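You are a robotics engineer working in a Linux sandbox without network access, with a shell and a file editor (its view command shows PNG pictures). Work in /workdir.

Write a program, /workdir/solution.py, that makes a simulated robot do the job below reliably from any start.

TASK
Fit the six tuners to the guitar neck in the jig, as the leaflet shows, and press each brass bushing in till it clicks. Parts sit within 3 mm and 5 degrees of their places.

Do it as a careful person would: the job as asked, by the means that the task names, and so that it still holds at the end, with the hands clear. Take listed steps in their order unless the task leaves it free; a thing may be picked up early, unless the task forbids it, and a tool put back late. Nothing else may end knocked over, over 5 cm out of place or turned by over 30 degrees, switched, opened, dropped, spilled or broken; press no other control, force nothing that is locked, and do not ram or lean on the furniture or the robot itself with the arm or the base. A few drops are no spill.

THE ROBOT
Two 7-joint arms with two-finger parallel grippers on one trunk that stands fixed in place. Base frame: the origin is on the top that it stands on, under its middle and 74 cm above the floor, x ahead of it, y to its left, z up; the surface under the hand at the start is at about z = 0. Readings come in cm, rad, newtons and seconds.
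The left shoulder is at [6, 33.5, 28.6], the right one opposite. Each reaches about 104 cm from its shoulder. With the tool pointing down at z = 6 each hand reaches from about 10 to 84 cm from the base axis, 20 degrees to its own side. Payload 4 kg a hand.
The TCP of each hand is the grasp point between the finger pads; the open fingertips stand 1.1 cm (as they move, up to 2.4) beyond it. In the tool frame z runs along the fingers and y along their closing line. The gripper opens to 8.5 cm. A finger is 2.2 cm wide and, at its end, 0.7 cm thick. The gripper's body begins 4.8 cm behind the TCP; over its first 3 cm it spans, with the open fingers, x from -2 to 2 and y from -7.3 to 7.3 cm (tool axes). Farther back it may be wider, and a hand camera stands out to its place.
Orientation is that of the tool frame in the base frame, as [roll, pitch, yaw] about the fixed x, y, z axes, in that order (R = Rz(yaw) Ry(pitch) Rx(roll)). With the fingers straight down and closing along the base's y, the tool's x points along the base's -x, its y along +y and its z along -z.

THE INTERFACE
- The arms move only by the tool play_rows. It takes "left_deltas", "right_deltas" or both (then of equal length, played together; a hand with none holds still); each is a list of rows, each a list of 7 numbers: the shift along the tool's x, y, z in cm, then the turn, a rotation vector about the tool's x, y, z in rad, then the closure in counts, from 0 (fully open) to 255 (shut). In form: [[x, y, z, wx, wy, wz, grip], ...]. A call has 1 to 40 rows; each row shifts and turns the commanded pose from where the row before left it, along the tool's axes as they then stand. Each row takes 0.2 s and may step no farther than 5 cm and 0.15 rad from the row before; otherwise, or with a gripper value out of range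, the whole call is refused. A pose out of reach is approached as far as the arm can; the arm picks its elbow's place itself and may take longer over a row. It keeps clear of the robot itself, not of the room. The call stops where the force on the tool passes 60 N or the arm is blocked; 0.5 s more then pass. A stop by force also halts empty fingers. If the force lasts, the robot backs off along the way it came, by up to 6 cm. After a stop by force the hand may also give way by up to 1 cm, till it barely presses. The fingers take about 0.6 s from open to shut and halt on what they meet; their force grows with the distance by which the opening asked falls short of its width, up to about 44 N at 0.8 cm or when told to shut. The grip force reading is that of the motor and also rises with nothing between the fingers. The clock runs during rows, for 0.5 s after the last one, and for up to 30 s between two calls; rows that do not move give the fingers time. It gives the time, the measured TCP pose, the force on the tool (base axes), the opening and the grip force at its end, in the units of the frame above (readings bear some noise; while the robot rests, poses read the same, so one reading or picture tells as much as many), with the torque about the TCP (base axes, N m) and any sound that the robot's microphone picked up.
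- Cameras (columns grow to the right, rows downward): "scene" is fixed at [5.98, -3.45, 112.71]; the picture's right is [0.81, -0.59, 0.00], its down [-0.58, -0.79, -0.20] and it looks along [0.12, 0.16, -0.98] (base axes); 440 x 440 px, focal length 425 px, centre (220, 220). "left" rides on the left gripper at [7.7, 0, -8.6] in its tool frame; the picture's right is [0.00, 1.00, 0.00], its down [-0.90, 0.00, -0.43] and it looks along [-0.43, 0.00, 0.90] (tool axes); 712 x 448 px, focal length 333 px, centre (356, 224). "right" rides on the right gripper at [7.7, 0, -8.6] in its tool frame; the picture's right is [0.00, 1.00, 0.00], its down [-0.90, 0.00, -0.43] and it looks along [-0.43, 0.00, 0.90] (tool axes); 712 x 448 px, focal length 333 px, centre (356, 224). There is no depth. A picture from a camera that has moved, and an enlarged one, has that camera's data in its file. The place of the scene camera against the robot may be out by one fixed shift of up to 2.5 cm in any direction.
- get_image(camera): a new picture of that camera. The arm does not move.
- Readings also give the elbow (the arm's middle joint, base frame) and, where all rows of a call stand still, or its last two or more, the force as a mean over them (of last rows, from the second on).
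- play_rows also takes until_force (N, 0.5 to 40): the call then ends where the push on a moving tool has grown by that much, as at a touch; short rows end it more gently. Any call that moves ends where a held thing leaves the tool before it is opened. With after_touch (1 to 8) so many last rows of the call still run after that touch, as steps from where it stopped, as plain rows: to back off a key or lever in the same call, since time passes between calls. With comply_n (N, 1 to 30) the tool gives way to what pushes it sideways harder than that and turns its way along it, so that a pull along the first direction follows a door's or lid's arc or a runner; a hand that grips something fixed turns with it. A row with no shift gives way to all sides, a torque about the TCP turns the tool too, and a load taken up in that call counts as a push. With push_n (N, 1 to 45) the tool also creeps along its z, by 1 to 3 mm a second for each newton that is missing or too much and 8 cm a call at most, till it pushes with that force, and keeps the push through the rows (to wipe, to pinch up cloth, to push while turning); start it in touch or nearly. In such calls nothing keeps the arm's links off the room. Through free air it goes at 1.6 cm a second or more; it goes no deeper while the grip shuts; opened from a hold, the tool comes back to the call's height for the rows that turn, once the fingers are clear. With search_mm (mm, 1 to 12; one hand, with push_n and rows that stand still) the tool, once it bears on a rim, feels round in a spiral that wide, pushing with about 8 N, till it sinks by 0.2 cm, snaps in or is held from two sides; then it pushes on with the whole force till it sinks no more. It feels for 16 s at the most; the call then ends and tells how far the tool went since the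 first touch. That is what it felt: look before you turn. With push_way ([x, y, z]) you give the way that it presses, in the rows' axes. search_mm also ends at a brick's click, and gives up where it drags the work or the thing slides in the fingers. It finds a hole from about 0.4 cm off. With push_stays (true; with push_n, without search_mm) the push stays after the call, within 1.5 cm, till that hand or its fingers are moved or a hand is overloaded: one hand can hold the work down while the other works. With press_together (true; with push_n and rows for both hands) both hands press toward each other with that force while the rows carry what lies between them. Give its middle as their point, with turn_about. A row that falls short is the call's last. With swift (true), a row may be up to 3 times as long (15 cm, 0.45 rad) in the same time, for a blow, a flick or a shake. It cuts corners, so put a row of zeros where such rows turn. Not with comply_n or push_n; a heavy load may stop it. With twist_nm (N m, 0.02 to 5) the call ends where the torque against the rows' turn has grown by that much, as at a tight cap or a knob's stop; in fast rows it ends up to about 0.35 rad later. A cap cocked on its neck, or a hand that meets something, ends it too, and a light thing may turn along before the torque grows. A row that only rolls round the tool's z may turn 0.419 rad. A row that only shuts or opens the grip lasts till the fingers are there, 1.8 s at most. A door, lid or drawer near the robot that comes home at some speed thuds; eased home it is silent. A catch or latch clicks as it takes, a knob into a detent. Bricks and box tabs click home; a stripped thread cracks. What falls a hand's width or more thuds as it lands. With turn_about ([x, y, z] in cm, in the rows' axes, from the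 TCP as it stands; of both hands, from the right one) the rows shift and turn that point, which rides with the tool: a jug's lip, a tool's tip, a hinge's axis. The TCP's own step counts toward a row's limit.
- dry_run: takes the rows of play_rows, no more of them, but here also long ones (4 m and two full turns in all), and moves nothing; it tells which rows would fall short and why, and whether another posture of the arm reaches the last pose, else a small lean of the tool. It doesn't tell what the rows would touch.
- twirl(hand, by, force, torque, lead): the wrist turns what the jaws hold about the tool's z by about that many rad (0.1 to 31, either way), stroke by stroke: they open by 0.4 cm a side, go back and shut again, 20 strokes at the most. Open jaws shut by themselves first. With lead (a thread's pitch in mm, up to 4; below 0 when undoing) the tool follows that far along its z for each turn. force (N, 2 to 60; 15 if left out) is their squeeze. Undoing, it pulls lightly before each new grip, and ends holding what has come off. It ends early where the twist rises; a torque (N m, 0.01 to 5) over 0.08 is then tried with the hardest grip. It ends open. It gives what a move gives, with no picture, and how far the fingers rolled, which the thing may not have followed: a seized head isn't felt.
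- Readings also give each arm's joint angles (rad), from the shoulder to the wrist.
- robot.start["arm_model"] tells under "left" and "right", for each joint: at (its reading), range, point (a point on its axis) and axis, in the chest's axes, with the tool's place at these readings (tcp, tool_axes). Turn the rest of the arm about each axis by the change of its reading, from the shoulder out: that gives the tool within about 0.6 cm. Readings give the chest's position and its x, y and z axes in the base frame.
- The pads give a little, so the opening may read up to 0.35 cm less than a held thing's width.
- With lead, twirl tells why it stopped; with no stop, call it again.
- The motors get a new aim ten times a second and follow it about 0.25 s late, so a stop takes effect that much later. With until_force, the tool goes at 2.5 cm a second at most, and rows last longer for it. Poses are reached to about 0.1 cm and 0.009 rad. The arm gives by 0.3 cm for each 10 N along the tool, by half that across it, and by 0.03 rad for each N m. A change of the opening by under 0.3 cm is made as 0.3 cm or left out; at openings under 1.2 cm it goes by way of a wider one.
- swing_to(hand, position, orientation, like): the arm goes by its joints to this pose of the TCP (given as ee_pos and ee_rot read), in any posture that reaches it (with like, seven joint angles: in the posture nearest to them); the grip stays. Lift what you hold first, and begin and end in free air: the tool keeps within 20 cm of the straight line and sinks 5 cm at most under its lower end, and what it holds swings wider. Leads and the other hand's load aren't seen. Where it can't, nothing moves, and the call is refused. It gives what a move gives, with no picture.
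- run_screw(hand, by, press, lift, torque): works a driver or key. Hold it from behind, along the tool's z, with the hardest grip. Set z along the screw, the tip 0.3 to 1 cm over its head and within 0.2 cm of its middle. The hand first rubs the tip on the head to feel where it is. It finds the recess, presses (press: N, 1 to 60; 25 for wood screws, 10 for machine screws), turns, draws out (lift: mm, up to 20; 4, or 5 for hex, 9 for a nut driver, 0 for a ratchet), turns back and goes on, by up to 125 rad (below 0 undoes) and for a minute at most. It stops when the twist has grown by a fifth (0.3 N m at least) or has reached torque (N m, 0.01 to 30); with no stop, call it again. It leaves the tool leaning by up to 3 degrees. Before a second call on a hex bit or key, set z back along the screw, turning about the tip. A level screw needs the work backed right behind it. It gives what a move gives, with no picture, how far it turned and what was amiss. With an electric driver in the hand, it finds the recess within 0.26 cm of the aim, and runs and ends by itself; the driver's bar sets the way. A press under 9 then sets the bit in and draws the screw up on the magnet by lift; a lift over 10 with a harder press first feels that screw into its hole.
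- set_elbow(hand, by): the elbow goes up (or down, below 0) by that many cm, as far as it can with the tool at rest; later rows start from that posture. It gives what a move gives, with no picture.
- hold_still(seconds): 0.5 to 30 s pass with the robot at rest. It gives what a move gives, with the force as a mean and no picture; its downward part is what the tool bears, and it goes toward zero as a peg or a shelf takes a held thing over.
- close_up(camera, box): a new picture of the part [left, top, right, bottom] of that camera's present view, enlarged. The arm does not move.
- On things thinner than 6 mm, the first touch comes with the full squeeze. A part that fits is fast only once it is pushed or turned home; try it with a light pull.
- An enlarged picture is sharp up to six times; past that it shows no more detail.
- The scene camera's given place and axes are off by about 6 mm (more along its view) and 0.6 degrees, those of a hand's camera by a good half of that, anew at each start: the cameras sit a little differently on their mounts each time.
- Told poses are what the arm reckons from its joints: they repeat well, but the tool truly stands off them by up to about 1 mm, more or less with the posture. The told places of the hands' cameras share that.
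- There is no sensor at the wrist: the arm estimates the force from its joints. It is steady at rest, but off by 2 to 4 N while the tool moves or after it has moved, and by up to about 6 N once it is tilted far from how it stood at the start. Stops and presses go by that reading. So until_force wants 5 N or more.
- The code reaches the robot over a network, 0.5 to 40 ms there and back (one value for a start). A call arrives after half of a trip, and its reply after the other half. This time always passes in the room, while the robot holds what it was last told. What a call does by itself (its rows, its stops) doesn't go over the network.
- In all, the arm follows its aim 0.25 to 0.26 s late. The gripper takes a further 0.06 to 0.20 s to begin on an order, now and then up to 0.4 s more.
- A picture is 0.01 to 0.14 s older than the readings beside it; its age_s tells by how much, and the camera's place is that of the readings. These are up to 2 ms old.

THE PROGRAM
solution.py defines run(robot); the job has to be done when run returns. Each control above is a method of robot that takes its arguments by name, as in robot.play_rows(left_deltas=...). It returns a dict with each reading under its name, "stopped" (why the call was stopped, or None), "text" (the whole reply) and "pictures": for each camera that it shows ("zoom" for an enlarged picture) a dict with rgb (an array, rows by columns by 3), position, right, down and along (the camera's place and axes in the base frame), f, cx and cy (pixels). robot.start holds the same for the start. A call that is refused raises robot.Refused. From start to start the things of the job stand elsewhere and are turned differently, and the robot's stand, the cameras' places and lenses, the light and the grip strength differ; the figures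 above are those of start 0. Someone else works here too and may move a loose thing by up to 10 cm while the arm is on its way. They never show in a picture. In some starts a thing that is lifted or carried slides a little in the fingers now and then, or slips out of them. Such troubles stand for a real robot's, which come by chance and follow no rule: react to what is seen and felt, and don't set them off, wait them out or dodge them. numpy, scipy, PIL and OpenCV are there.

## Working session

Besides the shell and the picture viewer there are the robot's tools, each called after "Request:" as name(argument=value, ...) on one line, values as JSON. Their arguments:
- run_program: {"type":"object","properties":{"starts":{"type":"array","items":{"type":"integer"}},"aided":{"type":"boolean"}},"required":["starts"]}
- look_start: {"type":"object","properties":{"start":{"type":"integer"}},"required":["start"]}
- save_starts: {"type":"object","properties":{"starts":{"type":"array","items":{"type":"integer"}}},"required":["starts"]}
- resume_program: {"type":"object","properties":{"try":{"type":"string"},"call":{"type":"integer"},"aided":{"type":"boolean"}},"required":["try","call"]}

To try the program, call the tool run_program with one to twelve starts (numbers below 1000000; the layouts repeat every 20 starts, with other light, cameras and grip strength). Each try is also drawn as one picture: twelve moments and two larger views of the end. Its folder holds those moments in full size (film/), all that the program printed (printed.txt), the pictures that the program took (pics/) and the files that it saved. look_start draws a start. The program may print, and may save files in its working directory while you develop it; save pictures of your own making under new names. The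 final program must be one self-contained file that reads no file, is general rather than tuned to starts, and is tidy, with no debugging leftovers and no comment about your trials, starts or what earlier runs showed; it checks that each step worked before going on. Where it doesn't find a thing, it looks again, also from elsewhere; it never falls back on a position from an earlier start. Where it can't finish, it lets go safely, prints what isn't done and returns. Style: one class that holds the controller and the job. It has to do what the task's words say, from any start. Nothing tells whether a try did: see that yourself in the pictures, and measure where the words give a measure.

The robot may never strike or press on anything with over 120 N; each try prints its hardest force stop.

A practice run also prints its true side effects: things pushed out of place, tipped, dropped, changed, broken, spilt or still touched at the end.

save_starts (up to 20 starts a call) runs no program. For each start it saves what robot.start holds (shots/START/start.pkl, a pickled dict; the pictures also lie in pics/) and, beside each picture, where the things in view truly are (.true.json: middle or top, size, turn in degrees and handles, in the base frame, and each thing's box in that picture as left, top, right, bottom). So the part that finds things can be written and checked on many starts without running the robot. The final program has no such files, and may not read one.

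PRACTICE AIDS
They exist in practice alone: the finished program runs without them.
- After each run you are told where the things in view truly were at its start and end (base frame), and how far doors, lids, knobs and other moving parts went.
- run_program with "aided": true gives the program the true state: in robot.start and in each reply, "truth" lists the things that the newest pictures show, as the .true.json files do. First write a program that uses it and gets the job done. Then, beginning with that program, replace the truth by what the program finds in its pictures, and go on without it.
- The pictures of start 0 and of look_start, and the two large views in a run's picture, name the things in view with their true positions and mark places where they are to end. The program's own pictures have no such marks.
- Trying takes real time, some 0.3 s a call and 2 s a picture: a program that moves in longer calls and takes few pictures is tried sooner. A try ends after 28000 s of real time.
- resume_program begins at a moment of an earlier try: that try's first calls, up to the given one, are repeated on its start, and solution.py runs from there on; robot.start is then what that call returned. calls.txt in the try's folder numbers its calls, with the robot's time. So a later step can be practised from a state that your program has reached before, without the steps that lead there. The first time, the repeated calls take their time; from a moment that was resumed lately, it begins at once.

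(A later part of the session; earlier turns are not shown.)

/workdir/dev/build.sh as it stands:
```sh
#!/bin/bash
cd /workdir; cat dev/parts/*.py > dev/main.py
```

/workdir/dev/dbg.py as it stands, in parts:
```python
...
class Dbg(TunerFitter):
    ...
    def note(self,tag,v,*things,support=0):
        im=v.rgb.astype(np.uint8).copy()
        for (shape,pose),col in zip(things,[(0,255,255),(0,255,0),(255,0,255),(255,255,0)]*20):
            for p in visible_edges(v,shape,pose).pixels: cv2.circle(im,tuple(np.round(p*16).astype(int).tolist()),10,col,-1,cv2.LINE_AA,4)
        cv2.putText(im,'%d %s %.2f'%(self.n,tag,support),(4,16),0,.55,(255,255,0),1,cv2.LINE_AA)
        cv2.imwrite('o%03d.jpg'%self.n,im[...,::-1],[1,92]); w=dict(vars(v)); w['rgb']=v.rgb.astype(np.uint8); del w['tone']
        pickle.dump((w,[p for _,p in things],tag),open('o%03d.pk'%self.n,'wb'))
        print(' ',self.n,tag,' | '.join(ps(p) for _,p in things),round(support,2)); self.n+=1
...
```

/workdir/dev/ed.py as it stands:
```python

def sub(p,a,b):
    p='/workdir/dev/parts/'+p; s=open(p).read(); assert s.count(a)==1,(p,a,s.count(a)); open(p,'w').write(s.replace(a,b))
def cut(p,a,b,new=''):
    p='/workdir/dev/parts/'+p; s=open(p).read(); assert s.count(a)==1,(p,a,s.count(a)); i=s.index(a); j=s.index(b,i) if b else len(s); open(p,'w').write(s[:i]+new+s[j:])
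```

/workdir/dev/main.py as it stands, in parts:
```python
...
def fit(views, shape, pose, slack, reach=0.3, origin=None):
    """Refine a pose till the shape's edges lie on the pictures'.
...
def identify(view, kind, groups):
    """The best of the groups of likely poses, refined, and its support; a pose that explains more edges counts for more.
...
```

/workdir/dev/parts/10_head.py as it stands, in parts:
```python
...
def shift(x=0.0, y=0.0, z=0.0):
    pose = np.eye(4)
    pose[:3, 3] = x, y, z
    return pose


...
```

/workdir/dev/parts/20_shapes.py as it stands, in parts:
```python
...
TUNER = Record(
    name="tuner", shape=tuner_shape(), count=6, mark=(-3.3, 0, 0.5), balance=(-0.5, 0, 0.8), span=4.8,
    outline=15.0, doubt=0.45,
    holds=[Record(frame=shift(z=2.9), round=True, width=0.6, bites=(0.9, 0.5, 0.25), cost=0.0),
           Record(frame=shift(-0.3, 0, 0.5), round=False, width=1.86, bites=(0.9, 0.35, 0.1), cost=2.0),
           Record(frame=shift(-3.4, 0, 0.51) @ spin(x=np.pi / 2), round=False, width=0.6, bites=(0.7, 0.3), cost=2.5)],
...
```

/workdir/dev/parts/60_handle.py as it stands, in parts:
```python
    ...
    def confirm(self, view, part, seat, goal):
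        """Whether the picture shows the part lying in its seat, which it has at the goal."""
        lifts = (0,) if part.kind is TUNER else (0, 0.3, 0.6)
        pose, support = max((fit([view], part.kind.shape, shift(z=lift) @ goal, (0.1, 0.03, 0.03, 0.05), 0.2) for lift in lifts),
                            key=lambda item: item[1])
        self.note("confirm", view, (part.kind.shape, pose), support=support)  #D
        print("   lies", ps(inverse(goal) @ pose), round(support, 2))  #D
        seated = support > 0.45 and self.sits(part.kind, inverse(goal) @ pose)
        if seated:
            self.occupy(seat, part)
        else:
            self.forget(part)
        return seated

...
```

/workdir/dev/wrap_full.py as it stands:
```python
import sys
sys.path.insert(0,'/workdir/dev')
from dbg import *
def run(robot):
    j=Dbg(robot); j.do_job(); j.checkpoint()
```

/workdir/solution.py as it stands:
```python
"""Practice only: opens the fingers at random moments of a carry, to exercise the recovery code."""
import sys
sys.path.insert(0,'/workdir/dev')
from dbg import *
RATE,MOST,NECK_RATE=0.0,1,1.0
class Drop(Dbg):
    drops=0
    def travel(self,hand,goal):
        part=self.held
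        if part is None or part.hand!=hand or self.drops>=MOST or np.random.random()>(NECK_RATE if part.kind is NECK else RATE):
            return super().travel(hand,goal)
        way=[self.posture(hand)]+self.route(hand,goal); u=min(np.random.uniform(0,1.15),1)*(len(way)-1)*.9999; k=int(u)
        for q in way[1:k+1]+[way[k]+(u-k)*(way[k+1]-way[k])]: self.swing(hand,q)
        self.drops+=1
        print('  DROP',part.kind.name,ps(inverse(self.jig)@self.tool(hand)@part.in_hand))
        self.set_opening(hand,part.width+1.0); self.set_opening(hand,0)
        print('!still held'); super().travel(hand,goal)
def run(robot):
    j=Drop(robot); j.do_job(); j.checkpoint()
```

```bash
cd /workdir; cat > /tmp/e.py <<'E'
from ed import *
cut('60_handle.py','''        lifts = (0,) if part.kind is TUNER else (0, 0.3, 0.6)
''','''        self.note("confirm"''','''        fits = [fit([view], part.kind.shape, shift(z=lift) @ goal, (0.1, 0.03, 0.03, 0.05), 0.2)
                for lift in ((0,) if part.kind is TUNER else (0, 0.3, 0.6))]
        if part.kind is TUNER and fits[0][1] < 0.6:
            fits.append(identify(view, TUNER, [[goal]]))
        pose, support = max(fits, key=lambda item: item[1])
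''')
E
dev/pd /tmp/e.py; sh dev/build.sh; sed -n 140,270p dev/parts/10_head.py; cat dev/parts/20_shapes.py dev/parts/25_grips.py
```

```text
def gaps(points, radii, blocks):
    """Distance from each ball to the nearest of the blocks."""
    flat = points.reshape(-1, 3)
    nearest = np.full(len(flat), 99.0)
    for pose, half, radius in blocks:
        out = np.abs((flat - pose[:3, 3]) @ pose[:3, :3]) - half
        away = np.sqrt((np.maximum(out, 0) ** 2).sum(1)) + np.minimum(out.max(1), 0)
        nearest = np.minimum(nearest, away - radius)
    return nearest.reshape(points.shape[:-1]) - radii


def nearby(blocks, point, radius):
    return [item for item in blocks if gaps(point[None], radius, [item])[0] < 0]


def hand_balls(opening):
    """The hand as balls (x, y, z, radius) in the tool frame, margins included."""
    tip, half = fingertip(opening), opening / 2
    balls = [(0, 0, -z, 4.6) for z in (12, 15, 18, 21)] + [(0, 0, -z, 5.2) for z in (25, 28)]
    balls += [(-4.2, 0, -9.3, 2.2), (-4.2, 0, -11, 2.2), (8.1, 0, -9.9, 2.5), (5.3, 0, -11.6, 1.6)]
    balls += [(5.8, y, -15.1, 2.7) for y in (-3, 0, 3)]
    for side in (-1, 1):
        balls += [(x, side * (half + 0.35), tip - 0.35, 0.35) for x in (-0.75, 0, 0.75)]
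        balls += [(x, side * (half + 0.35), tip - 0.1, 0.1) for x in (-1.0, 1.0)]
        balls += [(x, side * (half + 0.65), tip - z, 0.75) for x in (-0.5, 0.5) for z in (1.25, 2.2, 3.2)]
        lower = np.array([0, side * (half + 2.3), tip - 5.2, 1.7])
        upper = np.array([0, side * (5.3 + 0.08 * opening), -6.7 - 0.2 * opening, 1.7])
        balls += [(0, side * (half + 0.9), tip - 4.8, 1.7), lower, (lower + upper) / 2, upper]
        balls += [(0, side * 1.8, -7.3, 2.7)]
    return np.array(balls, float)


# -------------------------------------------------------------- kinematics

def read_arm(start, hand):
    model = start["arm_model"][hand]
    chest = shift(*start["chest position"])
    chest[:3, :3] = np.array(start["chest axes"]).T
    tool = shift(*model["tcp"])
    tool[:3, :3] = Rotation.from_matrix(np.array(model["tool_axes"]).T).as_matrix()
    arm = Record(at=np.array(model["at"]), limits=np.array(model["range"]), tool=chest @ tool,
                 points=carry(chest, model["point"]), axes=unit(np.array(model["axis"]) @ chest[:3, :3].T))
    arm.upright, arm.joints, arm.signs = (item[0] for item in forward(arm, np.zeros((1, 7))))
    return arm


def forward(arm, postures):
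    """Tool poses, joint places and joint axes for rows of joint angles."""
    pose = np.tile(np.eye(4), (len(postures), 1, 1))
    points, axes = [], []
    for angles, point, axis in zip((postures - arm.at).T, arm.points, arm.axes):
        points.append(pose[:, :3, :3] @ point + pose[:, :3, 3])
        axes.append(pose[:, :3, :3] @ axis)
        step = np.tile(np.eye(4), (len(postures), 1, 1))
        step[:, :3, :3] = Rotation.from_rotvec(angles[:, None] * axis).as_matrix()
        step[:, :3, 3] = point - step[:, :3, :3] @ point
        pose = pose @ step
    return pose @ arm.tool, np.stack(points, 1), np.stack(axes, 1)


def follow(arm, postures, goal, rounds=4):
    """Change the postures as little as possible to bring the tool to the goal; keep those that get there."""
    for _ in range(rounds):
        poses, points, axes = forward(arm, postures)
        jacobian = np.concatenate([np.cross(axes, poses[:, None, :3, 3] - points) / 100, axes], 2)
        turn = Rotation.from_matrix(goal[:3, :3] @ poses[:, :3, :3].transpose(0, 2, 1)).as_rotvec()
        error = np.concatenate([(goal[:3, 3] - poses[:, :3, 3]) / 100, turn], 1)[..., None]
        gram = jacobian.transpose(0, 2, 1) @ jacobian + 2e-5 * np.eye(6)
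        postures = postures + (jacobian @ np.linalg.solve(gram, error))[..., 0]
    miss = np.linalg.norm(forward(arm, postures)[0][:, :3, 3] - goal[:3, 3], axis=1)
    inside = (postures > arm.limits[:, 0] + 0.04) & (postures < arm.limits[:, 1] - 0.04)
    return postures, inside.all(1) & (miss < 0.1)


def postures_for(arm, goal):
    """Joint angles that reach the goal, over a range of elbow places."""
    shoulder = arm.joints[1]
    upper, fore, hand = np.diff([*arm.joints[1::2, 2], arm.upright[2, 3]])
    line = carry(goal, (0, 0, -hand)) - shoulder
    span = np.linalg.norm(line)
    if not 20 < span < upper + fore - 1:
        return np.zeros((0, 7))
    line /= span
    bend = np.arccos((span ** 2 - upper ** 2 - fore ** 2) / (2 * upper * fore))
    rise = np.arccos((upper ** 2 + span ** 2 - fore ** 2) / (2 * upper * span))
    above = unit(UP - line[2] * line)
    swivel = np.radians([1, -12, 12, -25, 25, -40, 40, -55, 55])[:, None]
    out = np.cos(swivel) * above + np.sin(swivel) * np.cross(line, above)
    along, hinge = np.cos(rise) * line + np.sin(rise) * out, np.cross(out, line)
    elbow = Rotation.from_matrix(np.stack([np.cross(hinge, along), hinge, along], 2))
    wrist = (elbow * Rotation.from_euler("y", bend)).inv() * Rotation.from_matrix(goal[:3, :3] @ arm.upright[:3, :3].T)
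    seeds = np.column_stack([ball_angles(elbow), np.full(len(swivel), bend), ball_angles(wrist)])
    for first in (0, 4):
        flipped = seeds.copy()
        flipped[:, first:first + 3] = flipped[:, first:first + 3] * (1, -1, 1) + (np.pi, 0, np.pi)
        seeds = np.vstack([seeds, flipped])
    seeds[:, ::2] *= np.sign(arm.signs[::2, 2])
    seeds = wrap(seeds)
    seeds = seeds[(np.abs(seeds[:, 2]) < 1.7) & (np.abs(seeds[:, 4]) < 2.0)]
    if not len(seeds):
        return seeds
    postures, good = follow(arm, seeds, goal)
    return postures[good]


def ball_angles(rotations):
    """Angles about z, y and z that make up the rotations."""
    m = rotations.as_matrix()
    return np.column_stack([np.arctan2(m[:, 1, 2], m[:, 0, 2]), np.arccos(np.clip(m[:, 2, 2], -1, 1)),
                            np.arctan2(m[:, 2, 1], -m[:, 2, 0])])


def strain(postures):
    """How awkward postures are: twisted, near a joint's end or near a singularity."""
    q = np.abs(postures)
    return (q[..., 2] ** 2 + 0.5 * q[..., 4] ** 2 + 0.5 * (postures[..., 5] < 0)
            + 4 * np.maximum(0, q[..., 6] - 2.6) + 5 * np.maximum(0, q[..., 3] - 2.35)
            + 4 * np.maximum(0, 0.3 - q[..., 5]) + 3 * np.maximum(0, 0.6 - q[..., 3])
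            + 3 * np.maximum(0, q[..., 5] - 1.8))


# ------------------------------------------------------------------ shapes

def edge_rows(first, second, one_face, other_face, sharp, step):
    """Points along an edge: place, direction, its two faces' normals, sharpness and length.

    An edge shows only on the outline (sharpness 0), with its first face (1) or with either (2).
    """
    length = np.linalg.norm(second - first)
    count = int(length / step) + 1
    places = first + np.outer((np.arange(count) + 0.5) / count, second - first)
    rest = np.r_[(second - first) / length, one_face, other_face, sharp, length / count]
    return np.hstack([places, np.tile(rest, (count, 1))])


def solid(corners, step=0.15, creases=False):
    """Edges and bounding planes of a convex body."""
    hull = ConvexHull(corners)
    rows = []
    for face, (vertices, neighbours) in enumerate(zip(hull.simplices, hull.neighbors)):
        for k, other in enumerate(neighbours):
            normals = hull.equations[[face, other], :3]
            if face < other and normals[0] @ normals[1] < 0.9999:
                sharp = 2 * (creases and np.abs(normals[:, 2]).max() > 0.999)
                rows.append(edge_rows(*hull.points[np.delete(vertices, k)], *normals, sharp, step))
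    return np.vstack(rows), np.unique(hull.equations.round(5), axis=0)


def contour(points, z, step=0.15, face=1, sharp=True):
    """Edges along a level line; the material lies to its left, under (or, face -1, over) it."""
    points = np.column_stack([points, np.full(len(points), z)])
    return np.vstack([edge_rows(a, b, face * UP, unit(np.cross(b - a, UP)), sharp, step)
                      for a, b in zip(points, points[1:])]), None


def circle(radius, x=0.0, y=0.0, sides=24):
    angles = np.linspace(0, 2 * np.pi, sides + 1)
    return np.column_stack([x + radius * np.cos(angles), y + radius * np.sin(angles)])


def lathe(*rings):
    return np.vstack([np.column_stack([circle(radius)[1:], np.full(24, z)]) for radius, z in rings])


def slab(half_outline, bottom, top, bevel):
    """Corners of a bevelled plate that is symmetric about its x axis."""
    outline = np.vstack([half_outline, np.array(half_outline) * (1, -1)])
    middle = (outline.min(0) + outline.max(0)) / 2
    inner = middle + (outline - middle) * (1 - 2 * bevel / np.ptp(outline, axis=0))
    levels = ((inner, bottom), (outline, bottom + bevel), (outline, top - bevel), (inner, top))
    return np.vstack([np.column_stack([ring, np.full(len(ring), z)]) for ring, z in levels])


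def box_corners(low, high):
    return np.array([np.where(pick, high, low) for pick in np.ndindex(2, 2, 2)], float)


def make_shape(pieces, red=False):
    edges = np.vstack([rows for rows, _ in pieces])
    owner = np.concatenate([np.full(len(rows), k) for k, (rows, _) in enumerate(pieces)])
    return Record(edges=edges, owner=owner, red=red, solids=[planes for _, planes in pieces],
                  centre=(edges[:, :3].min(0) + edges[:, :3].max(0)) / 2)


def tuner_shape():
    body = [(-1.28, 0.81), (-1.245, 0.895), (-1.16, 0.93), (0.33, 0.93), (0.58, 0.88), (0.8, 0.74), (0.94, 0.52), (0.99, 0.27)]
    knob = [(-2.55, 0.61), (-2.62, 0.69), (-3.4, 0.89), (-3.65, 0.88), (-3.88, 0.76), (-4.03, 0.56), (-4.09, 0.31)]
    shaft = carry(shift(z=0.52) @ spin(y=np.pi / 2), lathe((0.3, -2.6), (0.3, -1.2)))
    post, planes = solid(lathe((0.3, 1.5), (0.3, 3.67), (0.2, TUNER_HEIGHT)), creases=True)
    return make_shape([solid(slab(body, 0, 1.0, 0), creases=True), solid(slab(knob, 0.21, 0.81, 0.06)), solid(shaft),
                       solid(lathe((0.46, 0.9), (0.46, 1.41), (0.3, 1.61))), (post[post[:, 2] > 1.51], planes)])


def bushing_shape():
    return make_shape([solid(lathe((0.41, 0), (0.47, 0.08), (0.47, BARREL + 0.1))),
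                       solid(lathe((0.75, BARREL), (0.75, 1.02), (0.6, 1.08), (0.33, BUSHING_HEIGHT))),
                       contour(circle(0.32)[::-1], BUSHING_HEIGHT + 0.01), contour(circle(0.32)[::-1], -0.01, face=-1),
                       contour(circle(0.45), -0.01, face=-1)])


def nest_shape():
    lines = [[(6.5, -3.9), (6.5, 3.9)], [(-6.5, 3.9), (-6.5, -3.9)]]
    half = [[(b, 4.2), (a, 4.2)] for a, b in ((-6.2, -4.7), (-3.3, -0.7), (0.7, 3.3), (4.7, 6.2))]
    for x, y in POSTS:
        half += [[(x + 1.01, y + 0.9), (x + 1.01, y - 0.5)], [(x + 0.6, y - 1.01), (x - 0.6, y - 1.01)],
                 [(x - 1.01, y - 0.5), (x - 1.01, y + 0.9)]]
    lines += half + [np.array(line)[::-1] * (1, -1) for line in half]
    return make_shape([contour(line, z, 0.2, face, False) for line in lines
                       for z, face in ((NEST_TOP, 1), (NEST_FLOOR, -1))], red=True)


def head_pieces():
    rim = [(-8.8, -2.45), (-7.7, -3.0), (-6.7, -3.7), (6.5, -3.08), (8.15, 0.8), (7.0, 3.05), (-6.7, 3.7), (-7.7, 3.0), (-8.8, 2.45)]
    return [contour(rim, HEAD_TOP, 0.3)] + [contour(circle(0.5, x, side * y)[::-1], HEAD_TOP)
                                            for x, y in POSTS for side in (-1, 1)]


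def neck_half_width(x):
    return np.interp(x, (HEEL, NUT), (2.8, 2.15))


def inlay_dots():
    frets = NUT - SCALE_LENGTH * (1 - 2 ** (-np.arange(22) / 12))
    places = [(3, 0), (5, 0), (7, 0), (9, 0), (12, -1), (12, 1), (15, 0), (17, 0), (19, 0)]
    return np.array([((frets[k - 1] + frets[k]) / 2, y, BOARD_TOP) for k, y in places])


def neck_shape():
    board = [(x, side * neck_half_width(x)) for x, side in ((NUT, 1), (HEEL, 1), (HEEL, -1), (NUT, -1))]
    return make_shape(head_pieces() + [contour(board, BOARD_TOP, 0.6)]
                      + [contour(circle(0.3, x, y, 12), BOARD_TOP) for x, y, _ in DOTS])


def plate_shape(first, last, half_width, z):
    return make_shape([contour([(last, -half_width), (last, half_width), (first, half_width),
                                (first, -half_width), (last, -half_width)], z, 0.6)])


def fixtures():
    """What stands round the jig: shape, blocks, and where to begin looking for it, in the bench's frame."""
    lean = spin(y=0.52)
    panel, shelf = ((0, -21, 0), (0.3, 21, 31)), ((0, -19, 0), (19.2, 19, 18))
    shelf_shape = make_shape([solid(box_corners(*shelf), 1.0, creases=True)])
    pins = [((x - 0.25, -0.25, 0), (x + 0.25, 0.25, 1.5)) for x in np.linspace(-11.25, 11.25, 6)]
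    return [
        Record(shape=make_shape([solid(carry(lean, box_corners(*panel)), 1.0)]), pose=shift(24, 7), leeway=9.0, margin=9.0,
               turns=np.radians(np.arange(-8, 9, 2)),
               blocks=[block(lean, *panel)] + boxes(((8, -21, 0), (19.5, 21, 13)), ((15, -21, 0), (19.5, 21, 26)))),
        Record(shape=shelf_shape, pose=shift(23.5, 55), leeway=3.0, margin=3.0, turns=[0], blocks=boxes(shelf)),
        Record(shape=shelf_shape, pose=shift(23.5, -41), leeway=3.0, margin=3.0, turns=[0],
               blocks=boxes(shelf, ((1.5, -10, 0), (19.2, 12, 24)))),
        Record(shape=plate_shape(-13.5, 13.5, 1.8, 0.8), pose=shift(-10, 3) @ spin(z=np.pi / 2), leeway=2.5, margin=0.0,
               turns=[0], blocks=boxes(((-13.5, -1.8, 0), (13.5, 1.8, 0.8)), *pins))]


DOTS = inlay_dots()
NEST_CORNERS = np.array([(x, y, NEST_TOP) for x in (-6.5, 6.5) for y in (-4.2, 4.2)])
NEST_SHAPE, JIG_SHAPE = nest_shape(), plate_shape(HEEL, 8.5, 4.75, 1.2)
HEAD_SHAPE = make_shape(head_pieces())
JIG_BLOCKS = boxes(((HEEL, -4.75, 0), (8.5, 4.75, 1.2)), ((-6.5, -4.2, 0), (6.5, 4.2, NEST_TOP)),
                   ((-56.1, -4, 0), (-51.1, 4, NECK_SEAT)), ((-54, -3.7, 0), (-53.2, 3.7, 4.7)))
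NEST_SPACE = boxes(((-8, -7.5, 0), (8, 7.5, 8)))
TABLE = boxes(((-200, -200, -50), (200, 200, 0)))

# outline, doubt: how much of its edges must be in sight, and the share of them that must show.
# holds: where the jaws close (along the frame's y, or any way round its z), and how far their tips may reach past it.
# rests: the ways a part can lie, each with the number of headings to try; from one with none it topples on.
# rim, release: heights over its seat where a part first meets it, and to which it is lowered.
# play, force: how far off its seat it still goes in, and the push (N) at which it counts as stuck.
TUNER = Record(
    name="tuner", shape=tuner_shape(), count=6, mark=(-3.3, 0, 0.5), balance=(-0.5, 0, 0.8), span=4.8,
    outline=15.0, doubt=0.45,
    holds=[Record(frame=shift(z=2.9), round=True, width=0.6, bites=(0.9, 0.5, 0.25), cost=0.0),
           Record(frame=shift(-0.3, 0, 0.5), round=False, width=1.86, bites=(0.9, 0.35, 0.1), cost=2.0),
           Record(frame=shift(-3.4, 0, 0.51) @ spin(x=np.pi / 2), round=False, width=0.6, bites=(0.7, 0.3), cost=2.5)],
    rim=NEST_TOP - NEST_FLOOR, release=-0.3, play=0.07, force=6,
    rests=[(np.eye(4), 36), (shift(z=0.94) @ spin(x=np.pi / 2), 36), (shift(z=0.94) @ spin(x=-np.pi / 2), 36),
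           (shift(z=0.96) @ spin(y=np.pi / 2), 24), (shift(z=3.12) @ spin(y=-0.66) @ spin(x=np.pi), 24),
           (shift(z=3.45) @ spin(y=-1.05), 0)],
    blocks=boxes(((-1.3, -0.93, 0), (1, 0.93, TUNER_BODY)), ((-4.1, -0.9, 0.2), (-2.55, 0.9, 0.82)),
                 ((-2.55, -0.3, 0.2), (-1.3, 0.3, 0.82)), ((-0.3, -0.3, 0), (0.3, 0.3, TUNER_HEIGHT))),
    balls=np.array([(x, y, 0.5, 0.55) for x in (-3.6, -2.4, -0.9, 0.5) for y in (-0.45, 0.45)] + [(0, 0, 3.3, 0.5)]))
BUSHING = Record(
    name="bushing", shape=bushing_shape(), count=6, mark=(0, 0, 0.7), balance=(0, 0, 0.7), span=2.0,
    outline=4.5, doubt=0.55,
    holds=[Record(frame=shift(z=0.87), round=True, width=1.5, bites=(0.45, 0.3, 0.15), cost=0.0),
           Record(frame=shift(z=0.25), round=True, width=0.95, bites=(0.35, 0.2), cost=0.55)],
    rim=TUNER_HEIGHT - TUNER_BODY - HEAD_TOP + BARREL, release=1.0, play=0.1, force=11,
    rests=[(np.eye(4), 1), (shift(z=0.45) @ spin(x=1.17), 18), (shift(z=0.75) @ spin(x=np.pi / 2), 18),
           (shift(z=BUSHING_HEIGHT) @ spin(x=np.pi), 1), (shift(z=0.95) @ spin(x=1.78), 0)],
    blocks=boxes(((-0.7, -0.7, 0), (0.7, 0.7, BUSHING_HEIGHT))), balls=np.array([(0, 0, 0.7, 0.75)]))
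NECK = Record(
    name="neck", shape=neck_shape(), count=1,
    blocks=boxes(((-8.3, -3.7, 0), (-2, 3.7, HEAD_TOP)), ((-2, -3.48, 0), (3, 3.48, HEAD_TOP)),
                 ((3, -3.25, 0), (7, 3.25, HEAD_TOP)), ((7, -1.9, 0), (8.15, 3.05, HEAD_TOP)),
                 ((-33, -2.45, 0), (-8.3, 2.45, 2.7)), ((HEEL, -2.8, 0), (-33, 2.8, 2.7))),
    balls=np.array([(x, y, 1.4, 1.6) for x in np.linspace(HEEL + 1.3, 6.8, 22)
                    for y in ((-1.5, 1.5) if x < NUT else (-2.4, 0, 2.4))]))


def grips_for(part):
    """Ways to hold a tuner or bushing as it lies, the best first.

    The jaws close level.  Each way has tool poses in the part's frame with their costs, from
    a deep and central hold to one by the fingertips' corner.  A bushing is round, so it may
    be put down with whatever roll suits the grip.
    """
    solids = [planes for planes in part.kind.shape.solids if planes is not None]
    grips = []
    for hold in part.kind.holds:
        up, tip = (part.pose @ hold.frame)[2, :3], fingertip(hold.width)
        standing = hold.round and abs(up[2]) > 0.95
        if standing:
            yaws = np.radians(np.arange(-180, 180, 15))
        elif hold.round:
            yaws = wrap(np.arctan2(up[1], up[0]) + np.array([0, np.pi]))
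        else:
            yaws = (0, np.pi) if abs(up[1]) < 0.45 else ()
        pads = [(x, side * (hold.width / 2 + 0.09), tip - back)
                for x in np.linspace(-1.1, 1.1, 9) for side in (-1, 1) for back in np.arange(0, 3.7, 0.3)]
        for yaw, lean in product(yaws, np.radians(np.arange(-180, 180, 6))):
            turned = hold.frame @ pointing_down(yaw, lean)
            if slant(part.pose @ turned) < STEEPEST:
                poses = [(turned @ shift(aside, 0, bite - tip), 0.8 * abs(aside) + 0.12 * k ** 2)
                         for aside in (0, 0.35, -0.35, 0.6, -0.6) for k, bite in enumerate(hold.bites)]
                hidden = 0.4 * min(yaw ** 2, 3) if part.kind is TUNER else 0
                roll = spin(z=np.copysign(np.pi / 2, lean) - yaw) if part.kind is BUSHING else np.eye(4)
                grips.append(Record(best=poses[0][0], poses=poses, pads=pads, solids=solids, width=hold.width, roll=roll,
                                    cost=slant_cost(part.pose @ turned) + hidden + hold.cost))
    return sorted(grips, key=lambda grip: grip.cost)


def pads_free(grip, pose):
    """Whether the pads meet the part only where it has the grip's width."""
    points = carry(pose, grip.pads)
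    return all((points @ planes[:, :3].T + planes[:, 3]).max(1).min() > 0.07 for planes in grip.solids)


def slant(tool):
    return np.pi - tilt(tool)


def slant_cost(tool):
    return 1.25 * slant(tool) ** 2 + 0.3 * slant(tool)


def way_in(tool, opening, blocks):
    """What it costs to bring the hand to the pose along its axis, and how far back it is in the clear.

    The cost grows as the hand uses up its margins, and is infinite where the hand does not fit.
    """
    balls = hand_balls(opening)
    backs = np.r_[0, 0, 2.5, np.arange(HOVER, 22, 3)]
    points = carry(tool, balls[:, :3]) - backs[:, None, None] * tool[:3, 2]
    points[1] += 1.5 * UP
    room = gaps(points, balls[:, 3], blocks)
    free = np.flatnonzero((room.min(1) > 1.1) & (backs >= HOVER))
    if not len(free):
        return np.inf, HOVER
    room, tips = room[:free[0]].min(0), balls[:, 2] > -2.2
    body = room[~tips].min()
    if room[tips].min() < 0.06 or body < -1:
        return np.inf, HOVER
    beside = gaps(points[0, tips] + 0.3 * UP, balls[tips, 3], blocks).min()
    cost = 3 * max(0, 0.33 - beside) + max(0, 0.7 - body) + 20 * max(0, 0.2 - body)
    return cost + 0.2 * (backs[free[0]] - HOVER), backs[free[0]]


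def in_view(tool, point, blocks):
    """Whether the hand's camera sees the point as the hand comes in to the pose."""
    eyes = carry(tool, [CAMERA_IN_TOOL - back * UP for back in (2.5, HOVER)])
    return gaps(np.linspace([point, point], eyes, 17)[1:], 0, blocks).min() > 0


def drop_height(tool, width):
    """How far the tool has to stay above the pose to keep its fingertips off the table."""
    corners = [(x, 0, fingertip(width)) for x in (-1.1, 1.1)]
    return max(0.0, 0.1 - carry(tool, corners)[:, 2].min())
```

```bash
cd /workdir; cp dev/wrap_full.py solution.py; du -sh runs; df -h . | tail -1; cat dev/sumlog.py
```

```text
8.3G	runs
/dev/vda        252G  9.8G   72G  12% /
import sys,re,glob
for r in sys.argv[1:]:
  for d in sorted(glob.glob('/workdir/runs/'+r+'*')):
    L=open(d+'/log.txt').read().split('\n'); out=[]; 
    for l in L:
        if l.startswith('plan'):
            m=re.search(r'tight (\S+) (\S+)',l); out.append(' '+l.split()[1][0].upper()+('!' if m and float(m[1])>.5 else ''))
        elif l.startswith('   down'): out.append('.')
        elif l.startswith('  set down'): out.append('s')
        elif l.startswith('   push'): out.append('p')
        elif l.startswith('Setback'): out.append('<'+('slip' if 'slipped' in l else 'X')+'>')
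    print(d.split('/')[-1],''.join(out))
```

Request:
run_program(starts=[21,22,23,26,27,28,29,30,31,32])

```text
start 21: the program ran to its end; ended at 877 s after 440 calls; force stops 0; side effects: none; picture: runs/042_start21/film.png
truly, at the start (base frame, cm): fretted guitar neck middle [55.4, -12.7, 1.4], turned -45.0 degrees; tuner middle [10.9, 18.9, 1.9], turned -26.0 degrees; tuner middle [18.0, -17.1, 1.9], turned 71.0 degrees; tuner middle [23.3, 6.5, 1.9], turned 145.0 degrees; tuner middle [16.8, 10.7, 1.9], turned 9.0 degrees; tuner middle [26.4, 15.4, 1.9], turned -164.0 degrees; tuner middle [25.1, 24.2, 1.9], turned -162.0 degrees; brass bushing middle [42.8, 9.2, 0.6], turned -118.0 degrees; brass bushing middle [47.4, -14.3, 0.6], turned 108.0 degrees; brass bushing middle [24.4, -18.0, 0.6], turned 64.0 degrees; brass bushing middle [32.5, -30.4, 0.6], turned -78.0 degrees; brass bushing middle [36.6, -39.0, 0.6], turned 171.0 degrees; brass bushing middle [50.0, -39.0, 0.6], turned 38.0 degrees; leaflet middle [65.5, 6.0, 13.3], turned -45.0 degrees; nut blanks carton middle [37.6, 33.4, 4.2], turned -48.0 degrees
truly, at the end (base frame, cm): fretted guitar neck middle [46.6, -22.2, 4.5], turned -45.0 degrees; tuner middle [28.7, 0.4, 3.9], turned 135.0 degrees; tuner middle [29.3, -10.4, 3.9], turned -45.0 degrees; tuner middle [26.6, -7.4, 3.9], turned -45.0 degrees; tuner middle [34.7, -5.0, 3.9], turned 136.0 degrees; tuner middle [23.9, -4.4, 3.9], turned -45.0 degrees; tuner middle [31.7, -2.3, 3.9], turned 134.0 degrees; brass bushing middle [27.7, -6.3, 4.4], turned -120.0 degrees; brass bushing middle [25.0, -3.3, 4.4], turned 59.0 degrees; brass bushing middle [30.4, -9.3, 4.4], turned 78.0 degrees; brass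 bushing middle [33.6, -6.1, 4.4], turned -64.0 degrees; brass bushing middle [30.6, -3.4, 4.4], turned 170.0 degrees; brass bushing middle [27.6, -0.7, 4.4], turned 57.0 degrees; fret wire carton middle [24.9, 46.1, 4.2], turned -43.0 degrees
The job is done.

start 22: the program ran to its end; ended at 784 s after 465 calls; force stops 0; side effects: none; picture: runs/042_start22/film.png
truly, at the start (base frame, cm): fretted guitar neck middle [64.0, -20.3, 1.4], turned -42.0 degrees; tuner middle [30.2, 16.6, 1.9], turned -4.0 degrees; tuner middle [16.4, 13.4, 1.9], turned -151.0 degrees; tuner middle [22.0, -8.3, 1.9], turned -19.0 degrees; tuner middle [16.6, 1.8, 1.9], turned 32.0 degrees; tuner middle [17.5, -13.0, 1.9], turned -49.0 degrees; tuner middle [26.1, 22.9, 1.9], turned 9.0 degrees; brass bushing middle [35.0, -34.7, 0.6], turned -133.0 degrees; brass bushing middle [25.7, -33.6, 0.6], turned -33.0 degrees; brass bushing middle [58.5, -23.2, 0.6], turned -24.0 degrees; brass bushing middle [23.4, -19.4, 0.6], turned -148.0 degrees; brass bushing middle [27.1, -25.1, 0.6], turned 72.0 degrees; brass bushing middle [33.4, -29.0, 0.6], turned -180.0 degrees; leaflet middle [65.3, 5.2, 13.3], turned -49.0 degrees
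truly, at the end (base frame, cm): fretted guitar neck middle [46.5, -22.2, 4.5], turned -45.0 degrees; tuner middle [34.7, -4.9, 3.9], turned 135.0 degrees; tuner middle [31.7, -2.2, 3.9], turned 135.0 degrees; tuner middle [29.3, -10.3, 3.9], turned -45.0 degrees; tuner middle [24.0, -4.4, 3.9], turned -45.0 degrees; tuner middle [26.6, -7.3, 3.9], turned -45.0 degrees; tuner middle [28.8, 0.4, 3.9], turned 135.0 degrees; brass bushing middle [30.6, -3.3, 4.4], turned -86.0 degrees; brass bushing middle [33.6, -6.0, 4.4], turned -86.0 degrees; brass bushing middle [27.7, -0.6, 4.4], turned 155.0 degrees; brass bushing middle [30.4, -9.2, 4.4], turned -118.0 degrees; brass bushing middle [27.7, -6.2, 4.4], turned 78.0 degrees; brass bushing middle [25.1, -3.2, 4.4], turned 147.0 degrees; copper wire spool middle [-12.6, 79.3, 22.0], turned -45.0 degrees; fret wire carton middle [24.9, 46.1, 4.2], turned -43.0 degrees
Setback: the bushing lies otherwise than was thought.
The job is done.

start 23: the program ran to its end; ended at 989 s after 493 calls; force stops 0; side effects: none; picture: runs/042_start23/film.png
truly, at the start (base frame, cm): fretted guitar neck middle [52.7, -10.2, 1.4], turned -45.0 degrees; tuner middle [21.2, 18.6, 1.9], turned 8.0 degrees; tuner middle [20.5, -24.1, 1.9], turned -105.0 degrees; tuner middle [15.9, 23.5, 1.9], turned 147.0 degrees; tuner middle [-1.7, 15.0, 1.9], turned 69.0 degrees; tuner middle [18.2, 10.4, 1.9], turned 97.0 degrees; tuner middle [6.2, -10.3, 1.9], turned 47.0 degrees; brass bushing middle [23.5, -10.2, 0.6], turned 50.0 degrees; brass bushing middle [60.8, -8.3, 0.6], turned -169.0 degrees; brass bushing middle [11.3, -0.6, 0.6], turned -109.0 degrees; brass bushing middle [44.8, -41.4, 0.6],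 turned 85.0 degrees; brass bushing middle [27.5, -25.8, 0.6], turned -85.0 degrees; brass bushing middle [28.5, -34.7, 0.6], turned -52.0 degrees; leaflet middle [62.0, 9.2, 13.3], turned -43.0 degrees
truly, at the end (base frame, cm): fretted guitar neck middle [43.0, -18.8, 4.5], turned -45.0 degrees; tuner middle [20.4, -0.9, 3.9], turned -45.0 degrees; tuner middle [31.1, -1.5, 3.9], turned 135.0 degrees; tuner middle [28.1, 1.2, 3.9], turned 135.0 degrees; tuner middle [25.2, 3.9, 3.9], turned 135.0 degrees; tuner middle [25.7, -6.9, 3.9], turned -45.0 degrees; tuner middle [23.1, -3.9, 3.9], turned -45.0 degrees; brass bushing middle [26.9, -5.8, 4.4], turned 36.0 degrees; brass bushing middle [30.0, -2.6, 4.4], turned 114.0 degrees; brass bushing middle [24.2, -2.8, 4.4], turned -145.0 degrees; brass bushing middle [24.1, 2.8, 4.4], turned 123.0 degrees; brass bushing middle [21.5, 0.2, 4.4], turned -26.0 degrees; brass bushing middle [27.1, 0.1, 4.4], turned -56.0 degrees; copper wire spool middle [-16.1, 82.9, 22.0], turned -45.0 degrees; fret wire carton middle [21.4, 49.6, 4.2], turned -43.0 degrees
The job is done.

start 26: the program ran to its end; ended at 779 s after 439 calls; force stops 0; side effects: none; picture: runs/042_start26/film.png
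truly, at the start (base frame, cm): fretted guitar neck middle [58.3, -12.3, 1.4], turned -47.0 degrees; tuner middle [14.9, 21.1, 1.9], turned -141.0 degrees; tuner middle [3.5, -9.1, 1.9], turned 154.0 degrees; tuner middle [13.6, -15.7, 1.9], turned -82.0 degrees; tuner middle [23.0, 11.5, 1.9], turned -105.0 degrees; tuner middle [27.8, 20.0, 1.9], turned -48.0 degrees; tuner middle [11.0, -8.1, 1.9], turned -121.0 degrees; brass bushing middle [48.6, -13.4, 0.6], turned -125.0 degrees; brass bushing middle [43.5, -35.4, 1.4], turned 23.0 degrees; brass bushing middle [31.6, -29.9, 0.6], turned -124.0 degrees; leaflet middle [62.2, 8.7, 13.3], turned -48.0 degrees
truly, at the end (base frame, cm): fretted guitar neck middle [46.6, -22.3, 4.5], turned -45.0 degrees; tuner middle [28.7, 0.3, 3.9], turned 135.0 degrees; tuner middle [31.7, -2.3, 3.9], turned 135.0 degrees; tuner middle [29.3, -10.4, 3.9], turned -46.0 degrees; tuner middle [23.9, -4.5, 3.9], turned -45.0 degrees; tuner middle [34.6, -5.0, 3.9], turned 136.0 degrees; tuner middle [26.6, -7.4, 3.9], turned -45.0 degrees; brass bushing middle [33.6, -6.1, 4.4], turned -144.0 degrees; brass bushing middle [27.7, -6.4, 4.4], turned 72.0 degrees; brass bushing middle [30.4, -9.3, 4.4], turned -6.0 degrees; brass bushing middle [27.6, -0.8, 4.4], turned 29.0 degrees; brass bushing middle [30.6, -3.5, 4.4], turned -103.0 degrees; brass bushing middle [25.0, -3.4, 4.4], turned -99.0 degrees; fret wire carton middle [24.9, 46.1, 4.2], turned -43.0 degrees
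The job is done.

start 27: the program ran to its end; ended at 864 s after 476 calls; force stops 0; side effects: none; picture: runs/042_start27/film.png
truly, at the start (base frame, cm): fretted guitar neck middle [50.9, -4.1, 1.4], turned -46.0 degrees; tuner middle [22.5, -30.2, 1.9], turned -118.0 degrees; tuner middle [18.6, 19.6, 1.9], turned -104.0 degrees; tuner middle [17.5, 13.1, 1.9], turned 34.0 degrees; tuner middle [6.0, 6.9, 1.9], turned -48.0 degrees; tuner middle [14.6, 7.8, 1.9], turned 32.0 degrees; tuner middle [13.6, -4.8, 1.9], turned -127.0 degrees; brass bushing middle [36.0, -38.2, 0.6], turned -111.0 degrees; brass bushing middle [36.7, -43.2, 0.6], turned -86.0 degrees; brass bushing middle [45.9, -10.3, 0.6], turned 26.0 degrees; leaflet middle [66.9, 3.2, 13.3], turned -45.0 degrees; nut blanks carton middle [37.6, 33.4, 4.2], turned -48.0 degrees
truly, at the end (base frame, cm): fretted guitar neck middle [46.6, -22.2, 4.5], turned -45.0 degrees; tuner middle [34.7, -5.0, 3.9], turned 135.0 degrees; tuner middle [31.7, -2.3, 3.9], turned 135.0 degrees; tuner middle [23.9, -4.4, 3.9], turned -45.0 degrees; tuner middle [28.8, 0.4, 3.9], turned 135.0 degrees; tuner middle [26.6, -7.4, 3.9], turned -46.0 degrees; tuner middle [29.3, -10.4, 3.9], turned -45.0 degrees; brass bushing middle [33.6, -6.1, 4.4], turned -127.0 degrees; brass bushing middle [27.7, -6.3, 4.4], turned -114.0 degrees; brass bushing middle [30.6, -3.4, 4.4], turned -55.0 degrees; brass bushing middle [27.7, -0.7, 4.4], turned -97.0 degrees; brass bushing middle [25.0, -3.3, 4.4], turned -80.0 degrees; brass bushing middle [30.4, -9.3, 4.4], turned -20.0 degrees; fret wire carton middle [24.9, 46.1, 4.2], turned -43.0 degrees
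Setback: the bushing sits badly in the fingers.
The job is done.

start 28: the program ran to its end; ended at 699 s after 402 calls; force stops 0; side effects: none; picture: runs/042_start28/film.png
truly, at the start (base frame, cm): fretted guitar neck middle [54.0, -10.1, 1.4], turned -45.0 degrees; tuner middle [7.2, -12.0, 1.9], turned 142.0 degrees; tuner middle [16.7, 6.2, 1.9], turned -70.0 degrees; tuner middle [42.6, 15.8, 1.9], turned 92.0 degrees; tuner middle [24.7, 23.0, 1.9], turned -91.0 degrees; tuner middle [23.7, 12.4, 1.9], turned -115.0 degrees; tuner middle [32.8, 0.3, 1.9], turned -147.0 degrees; brass bushing middle [30.2, -31.5, 0.6], turned 101.0 degrees; brass bushing middle [27.3, -28.7, 0.6], turned 177.0 degrees; brass bushing middle [13.7, -5.3, 0.6], turned -178.0 degrees; brass bushing middle [23.2, -24.3, 0.6], turned 9.0 degrees; brass bushing middle [33.2, -45.4, 0.6], turned -101.0 degrees; brass bushing middle [24.3, -34.8, 0.6], turned -19.0 degrees; nut blanks carton middle [37.6, 33.4, 4.2], turned -48.0 degrees; leaflet middle [68.3, 1.7, 13.3], turned -46.0 degrees
truly, at the end (base frame, cm): fretted guitar neck middle [46.6, -22.3, 4.5], turned -45.0 degrees; tuner middle [31.7, -2.3, 3.9], turned 135.0 degrees; tuner middle [26.6, -7.4, 3.9], turned -45.0 degrees; tuner middle [34.7, -5.0, 3.9], turned 135.0 degrees; tuner middle [28.7, 0.4, 3.9], turned 135.0 degrees; tuner middle [24.0, -4.4, 3.9], turned -45.0 degrees; tuner middle [29.3, -10.4, 3.9], turned -45.0 degrees; brass bushing middle [33.6, -6.1, 4.4], turned 65.0 degrees; brass bushing middle [25.1, -3.3, 4.4], turned -174.0 degrees; brass bushing middle [27.8, -6.3, 4.4], turned 152.0 degrees; brass bushing middle [30.4, -9.3, 4.4], turned 21.0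 degrees; brass bushing middle [27.7, -0.7, 4.4], turned -21.0 degrees; brass bushing middle [30.7, -3.4, 4.4], turned 8.0 degrees; fret wire carton middle [24.9, 46.1, 4.2], turned -43.0 degrees
The job is done.

start 29: the program ran to its end; ended at 772 s after 441 calls; force stops 0; side effects: none; picture: runs/042_start29/film.png
truly, at the start (base frame, cm): fretted guitar neck middle [52.3, -0.2, 1.4], turned -88.0 degrees; tuner middle [40.1, 47.1, 1.9], turned 24.0 degrees; tuner middle [10.1, 19.9, 1.9], turned 140.0 degrees; tuner middle [16.3, 17.0, 1.9], turned -152.0 degrees; tuner middle [24.2, 30.4, 1.9], turned -158.0 degrees; tuner middle [50.6, 51.5, 1.9], turned 125.0 degrees; tuner middle [53.6, 35.9, 1.9], turned 95.0 degrees; brass bushing middle [43.7, 31.2, 0.6], turned -64.0 degrees; brass bushing middle [21.9, -9.5, 0.6], turned -25.0 degrees; brass bushing middle [23.8, 5.2, 0.6], turned 165.0 degrees; brass bushing middle [25.4, 23.5, 0.6], turned 104.0 degrees; brass bushing middle [43.3, 8.2, 0.6], turned -27.0 degrees; brass bushing middle [24.1, -16.3, 0.6], turned -134.0 degrees; leaflet middle [70.3, 9.3, 13.3], turned -92.0 degrees; strap pins carton middle [70.2, -38.0, 21.0], turned -98.0 degrees; dots carton middle [70.2, -31.0, 4.2], turned -90.0 degrees
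truly, at the end (base frame, cm): fretted guitar neck middle [37.3, 1.4, 4.5], turned -90.0 degrees; tuner middle [33.9, 30.0, 3.9], turned -90.0 degrees; tuner middle [40.7, 30.0, 3.9], turned 90.0 degrees; tuner middle [41.1, 22.0, 3.9], turned 91.0 degrees; tuner middle [33.5, 22.0, 3.9], turned -91.0 degrees; tuner middle [40.9, 26.0, 3.9], turned 90.0 degrees; tuner middle [33.7, 26.0, 3.9], turned -90.0 degrees; brass bushing middle [35.0, 22.0, 4.4], turned -112.0 degrees; brass bushing middle [39.3, 26.0, 4.4], turned -25.0 degrees; brass bushing middle [39.5, 22.0, 4.4], turned 165.0 degrees; brass bushing middle [35.2, 26.0, 4.4], turned 117.0 degrees; brass bushing middle [35.4, 30.0, 4.4], turned -57.0 degrees; brass bushing middle [39.1, 30.0, 4.4], turned -71.0 degrees
Setback: the tuner slipped out of the fingers.
The job is done.

start 30: the program ran to its end; ended at 892 s after 496 calls; force stops 0; side effects: none; picture: runs/042_start30/film.png
truly, at the start (base frame, cm): fretted guitar neck middle [53.6, -3.8, 1.4], turned -91.0 degrees; tuner middle [36.1, 43.5, 1.9], turned -39.0 degrees; tuner middle [44.8, 38.3, 1.9], turned -148.0 degrees; tuner middle [19.5, 20.6, 1.9], turned -107.0 degrees; tuner middle [27.5, 53.8, 1.9], turned 4.0 degrees; tuner middle [66.9, 31.5, 1.9], turned 56.0 degrees; tuner middle [51.4, 51.0, 1.9], turned 0.0 degrees; brass bushing middle [31.6, -4.6, 0.6], turned -105.0 degrees; brass bushing middle [17.6, 7.7, 0.6], turned 144.0 degrees; brass bushing middle [17.3, -5.5, 0.6], turned 109.0 degrees; brass bushing middle [46.0, 6.3, 0.6], turned -24.0 degrees; brass bushing middle [21.2, 6.5, 0.6], turned -28.0 degrees; brass bushing middle [17.8, -1.1, 0.6], turned -127.0 degrees; leaflet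 middle [70.1, 5.1, 13.3], turned -87.0 degrees; nut blanks carton middle [70.2, 47.0, 4.2], turned -93.0 degrees; dots carton middle [70.2, -31.0, 4.2], turned -90.0 degrees
truly, at the end (base frame, cm): fretted guitar neck middle [37.2, 1.5, 4.5], turned -90.0 degrees; tuner middle [33.9, 30.1, 3.9], turned -90.0 degrees; tuner middle [33.7, 26.1, 3.9], turned -90.0 degrees; tuner middle [33.5, 22.0, 3.9], turned -89.0 degrees; tuner middle [40.7, 30.1, 3.9], turned 90.0 degrees; tuner middle [41.0, 22.1, 3.9], turned 90.0 degrees; tuner middle [40.9, 26.1, 3.9], turned 90.0 degrees; brass bushing middle [35.4, 30.1, 4.4], turned -113.0 degrees; brass bushing middle [35.2, 26.1, 4.4], turned -152.0 degrees; brass bushing middle [39.3, 26.1, 4.4], turned -156.0 degrees; brass bushing middle [39.1, 30.1, 4.4], turned 59.0 degrees; brass bushing middle [35.0, 22.1, 4.4], turned 23.0 degrees; brass bushing middle [39.5, 22.1, 4.4], turned -118.0 degrees
Setback: the bushing has moved.
The job is done.

start 31: the program ran to its end; ended at 911 s after 506 calls; force stops 0; side effects: none; picture: runs/042_start31/film.png
truly, at the start (base frame, cm): fretted guitar neck middle [34.1, -26.1, 1.4], turned -90.0 degrees; tuner middle [7.2, 15.6, 1.9], turned 72.0 degrees; tuner middle [12.2, -2.5, 1.9], turned -39.0 degrees; tuner middle [35.7, 13.1, 1.9], turned -101.0 degrees; tuner middle [39.0, 28.2, 1.9], turned 117.0 degrees; tuner middle [18.4, 18.9, 1.9], turned 169.0 degrees; tuner middle [25.4, 16.3, 1.9], turned -49.0 degrees; brass bushing middle [41.5, -18.0, 0.6], turned -34.0 degrees; brass bushing middle [16.4, -19.6, 0.6], turned 10.0 degrees; brass bushing middle [3.6, -16.7, 0.6], turned -51.0 degrees; strap pins carton middle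 [55.2, -63.0, 21.0], turned -98.0 degrees; dots carton middle [55.2, -56.0, 4.2], turned -90.0 degrees; leaflet middle [55.6, -17.0, 13.3], turned -90.0 degrees; ferrules carton middle [55.2, -74.0, 4.2], turned -87.0 degrees; nut blanks carton middle [55.2, 22.0, 4.2], turned -93.0 degrees
truly, at the end (base frame, cm): fretted guitar neck middle [22.2, -23.6, 4.5], turned -90.0 degrees; tuner middle [25.8, 1.0, 3.9], turned 89.0 degrees; tuner middle [18.4, -3.0, 3.9], turned -89.0 degrees; tuner middle [26.0, -3.0, 3.9], turned 90.0 degrees; tuner middle [25.6, 5.0, 3.9], turned 90.0 degrees; tuner middle [18.6, 1.0, 3.9], turned -90.0 degrees; tuner middle [18.8, 5.0, 3.9], turned -90.0 degrees; brass bushing middle [24.5, -3.0, 4.4], turned -33.0 degrees; brass bushing middle [24.3, 1.0, 4.4], turned 10.0 degrees; brass bushing middle [24.1, 5.0, 4.4], turned 78.0 degrees; brass bushing middle [20.0, -3.0, 4.4], turned 36.0 degrees; brass bushing middle [20.4, 5.0, 4.4], turned -8.0 degrees; brass bushing middle [20.2, 1.0, 4.4], turned -53.0 degrees
Setback: the bushing sits badly in the fingers.
Setback: the bushing lies otherwise than was thought.
The job is done.

start 32: the program ran to its end; ended at 784 s after 449 calls; force stops 0; side effects: none; picture: runs/042_start32/film.png
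truly, at the start (base frame, cm): fretted guitar neck middle [48.4, -5.0, 1.4], turned -88.0 degrees; tuner middle [36.6, 35.5, 1.9], turned -90.0 degrees; tuner middle [45.3, 38.5, 1.9], turned -90.0 degrees; tuner middle [58.2, 40.9, 1.9], turned 63.0 degrees; tuner middle [46.5, 46.0, 1.9], turned 34.0 degrees; tuner middle [32.5, 46.5, 1.9], turned 76.0 degrees; tuner middle [56.6, 50.7, 1.9], turned -28.0 degrees; brass bushing middle [58.1, 12.9, 0.6], turned 43.0 degrees; brass bushing middle [19.9, 29.1, 0.6], turned -119.0 degrees; brass bushing middle [20.8, -6.1, 0.6], turned 15.0 degrees; brass bushing middle [16.2, 27.2, 0.6], turned 125.0 degrees; brass bushing middle [22.2, 24.3, 0.6], turned 117.0 degrees; brass bushing middle [20.1, -13.5, 0.6], turned -10.0 degrees; leaflet middle [71.2, 7.9, 13.3], turned -90.0 degrees; strap pins carton middle [70.2, -38.0, 21.0], turned -98.0 degrees; dots carton middle [70.2, -31.0, 4.2], turned -90.0 degrees
truly, at the end (base frame, cm): fretted guitar neck middle [37.2, 1.4, 4.5], turned -90.0 degrees; tuner middle [33.5, 22.0, 3.9], turned -90.0 degrees; tuner middle [33.7, 26.1, 3.9], turned -90.0 degrees; tuner middle [40.6, 30.1, 3.9], turned 90.0 degrees; tuner middle [41.0, 22.0, 3.9], turned 89.0 degrees; tuner middle [33.9, 30.0, 3.9], turned -90.0 degrees; tuner middle [40.8, 26.0, 3.9], turned 90.0 degrees; brass bushing middle [39.5, 22.0, 4.4], turned 67.0 degrees; brass bushing middle [35.2, 26.1, 4.4], turned -169.0 degrees; brass bushing middle [39.3, 26.0, 4.4], turned -65.0 degrees; brass bushing middle [35.4, 30.1, 4.4], turned 138.0 degrees; brass bushing middle [35.0, 22.1, 4.4], turned 82.0 degrees; brass bushing middle [39.1, 30.0, 4.4], turned 78.0 degrees
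The job is done.
```

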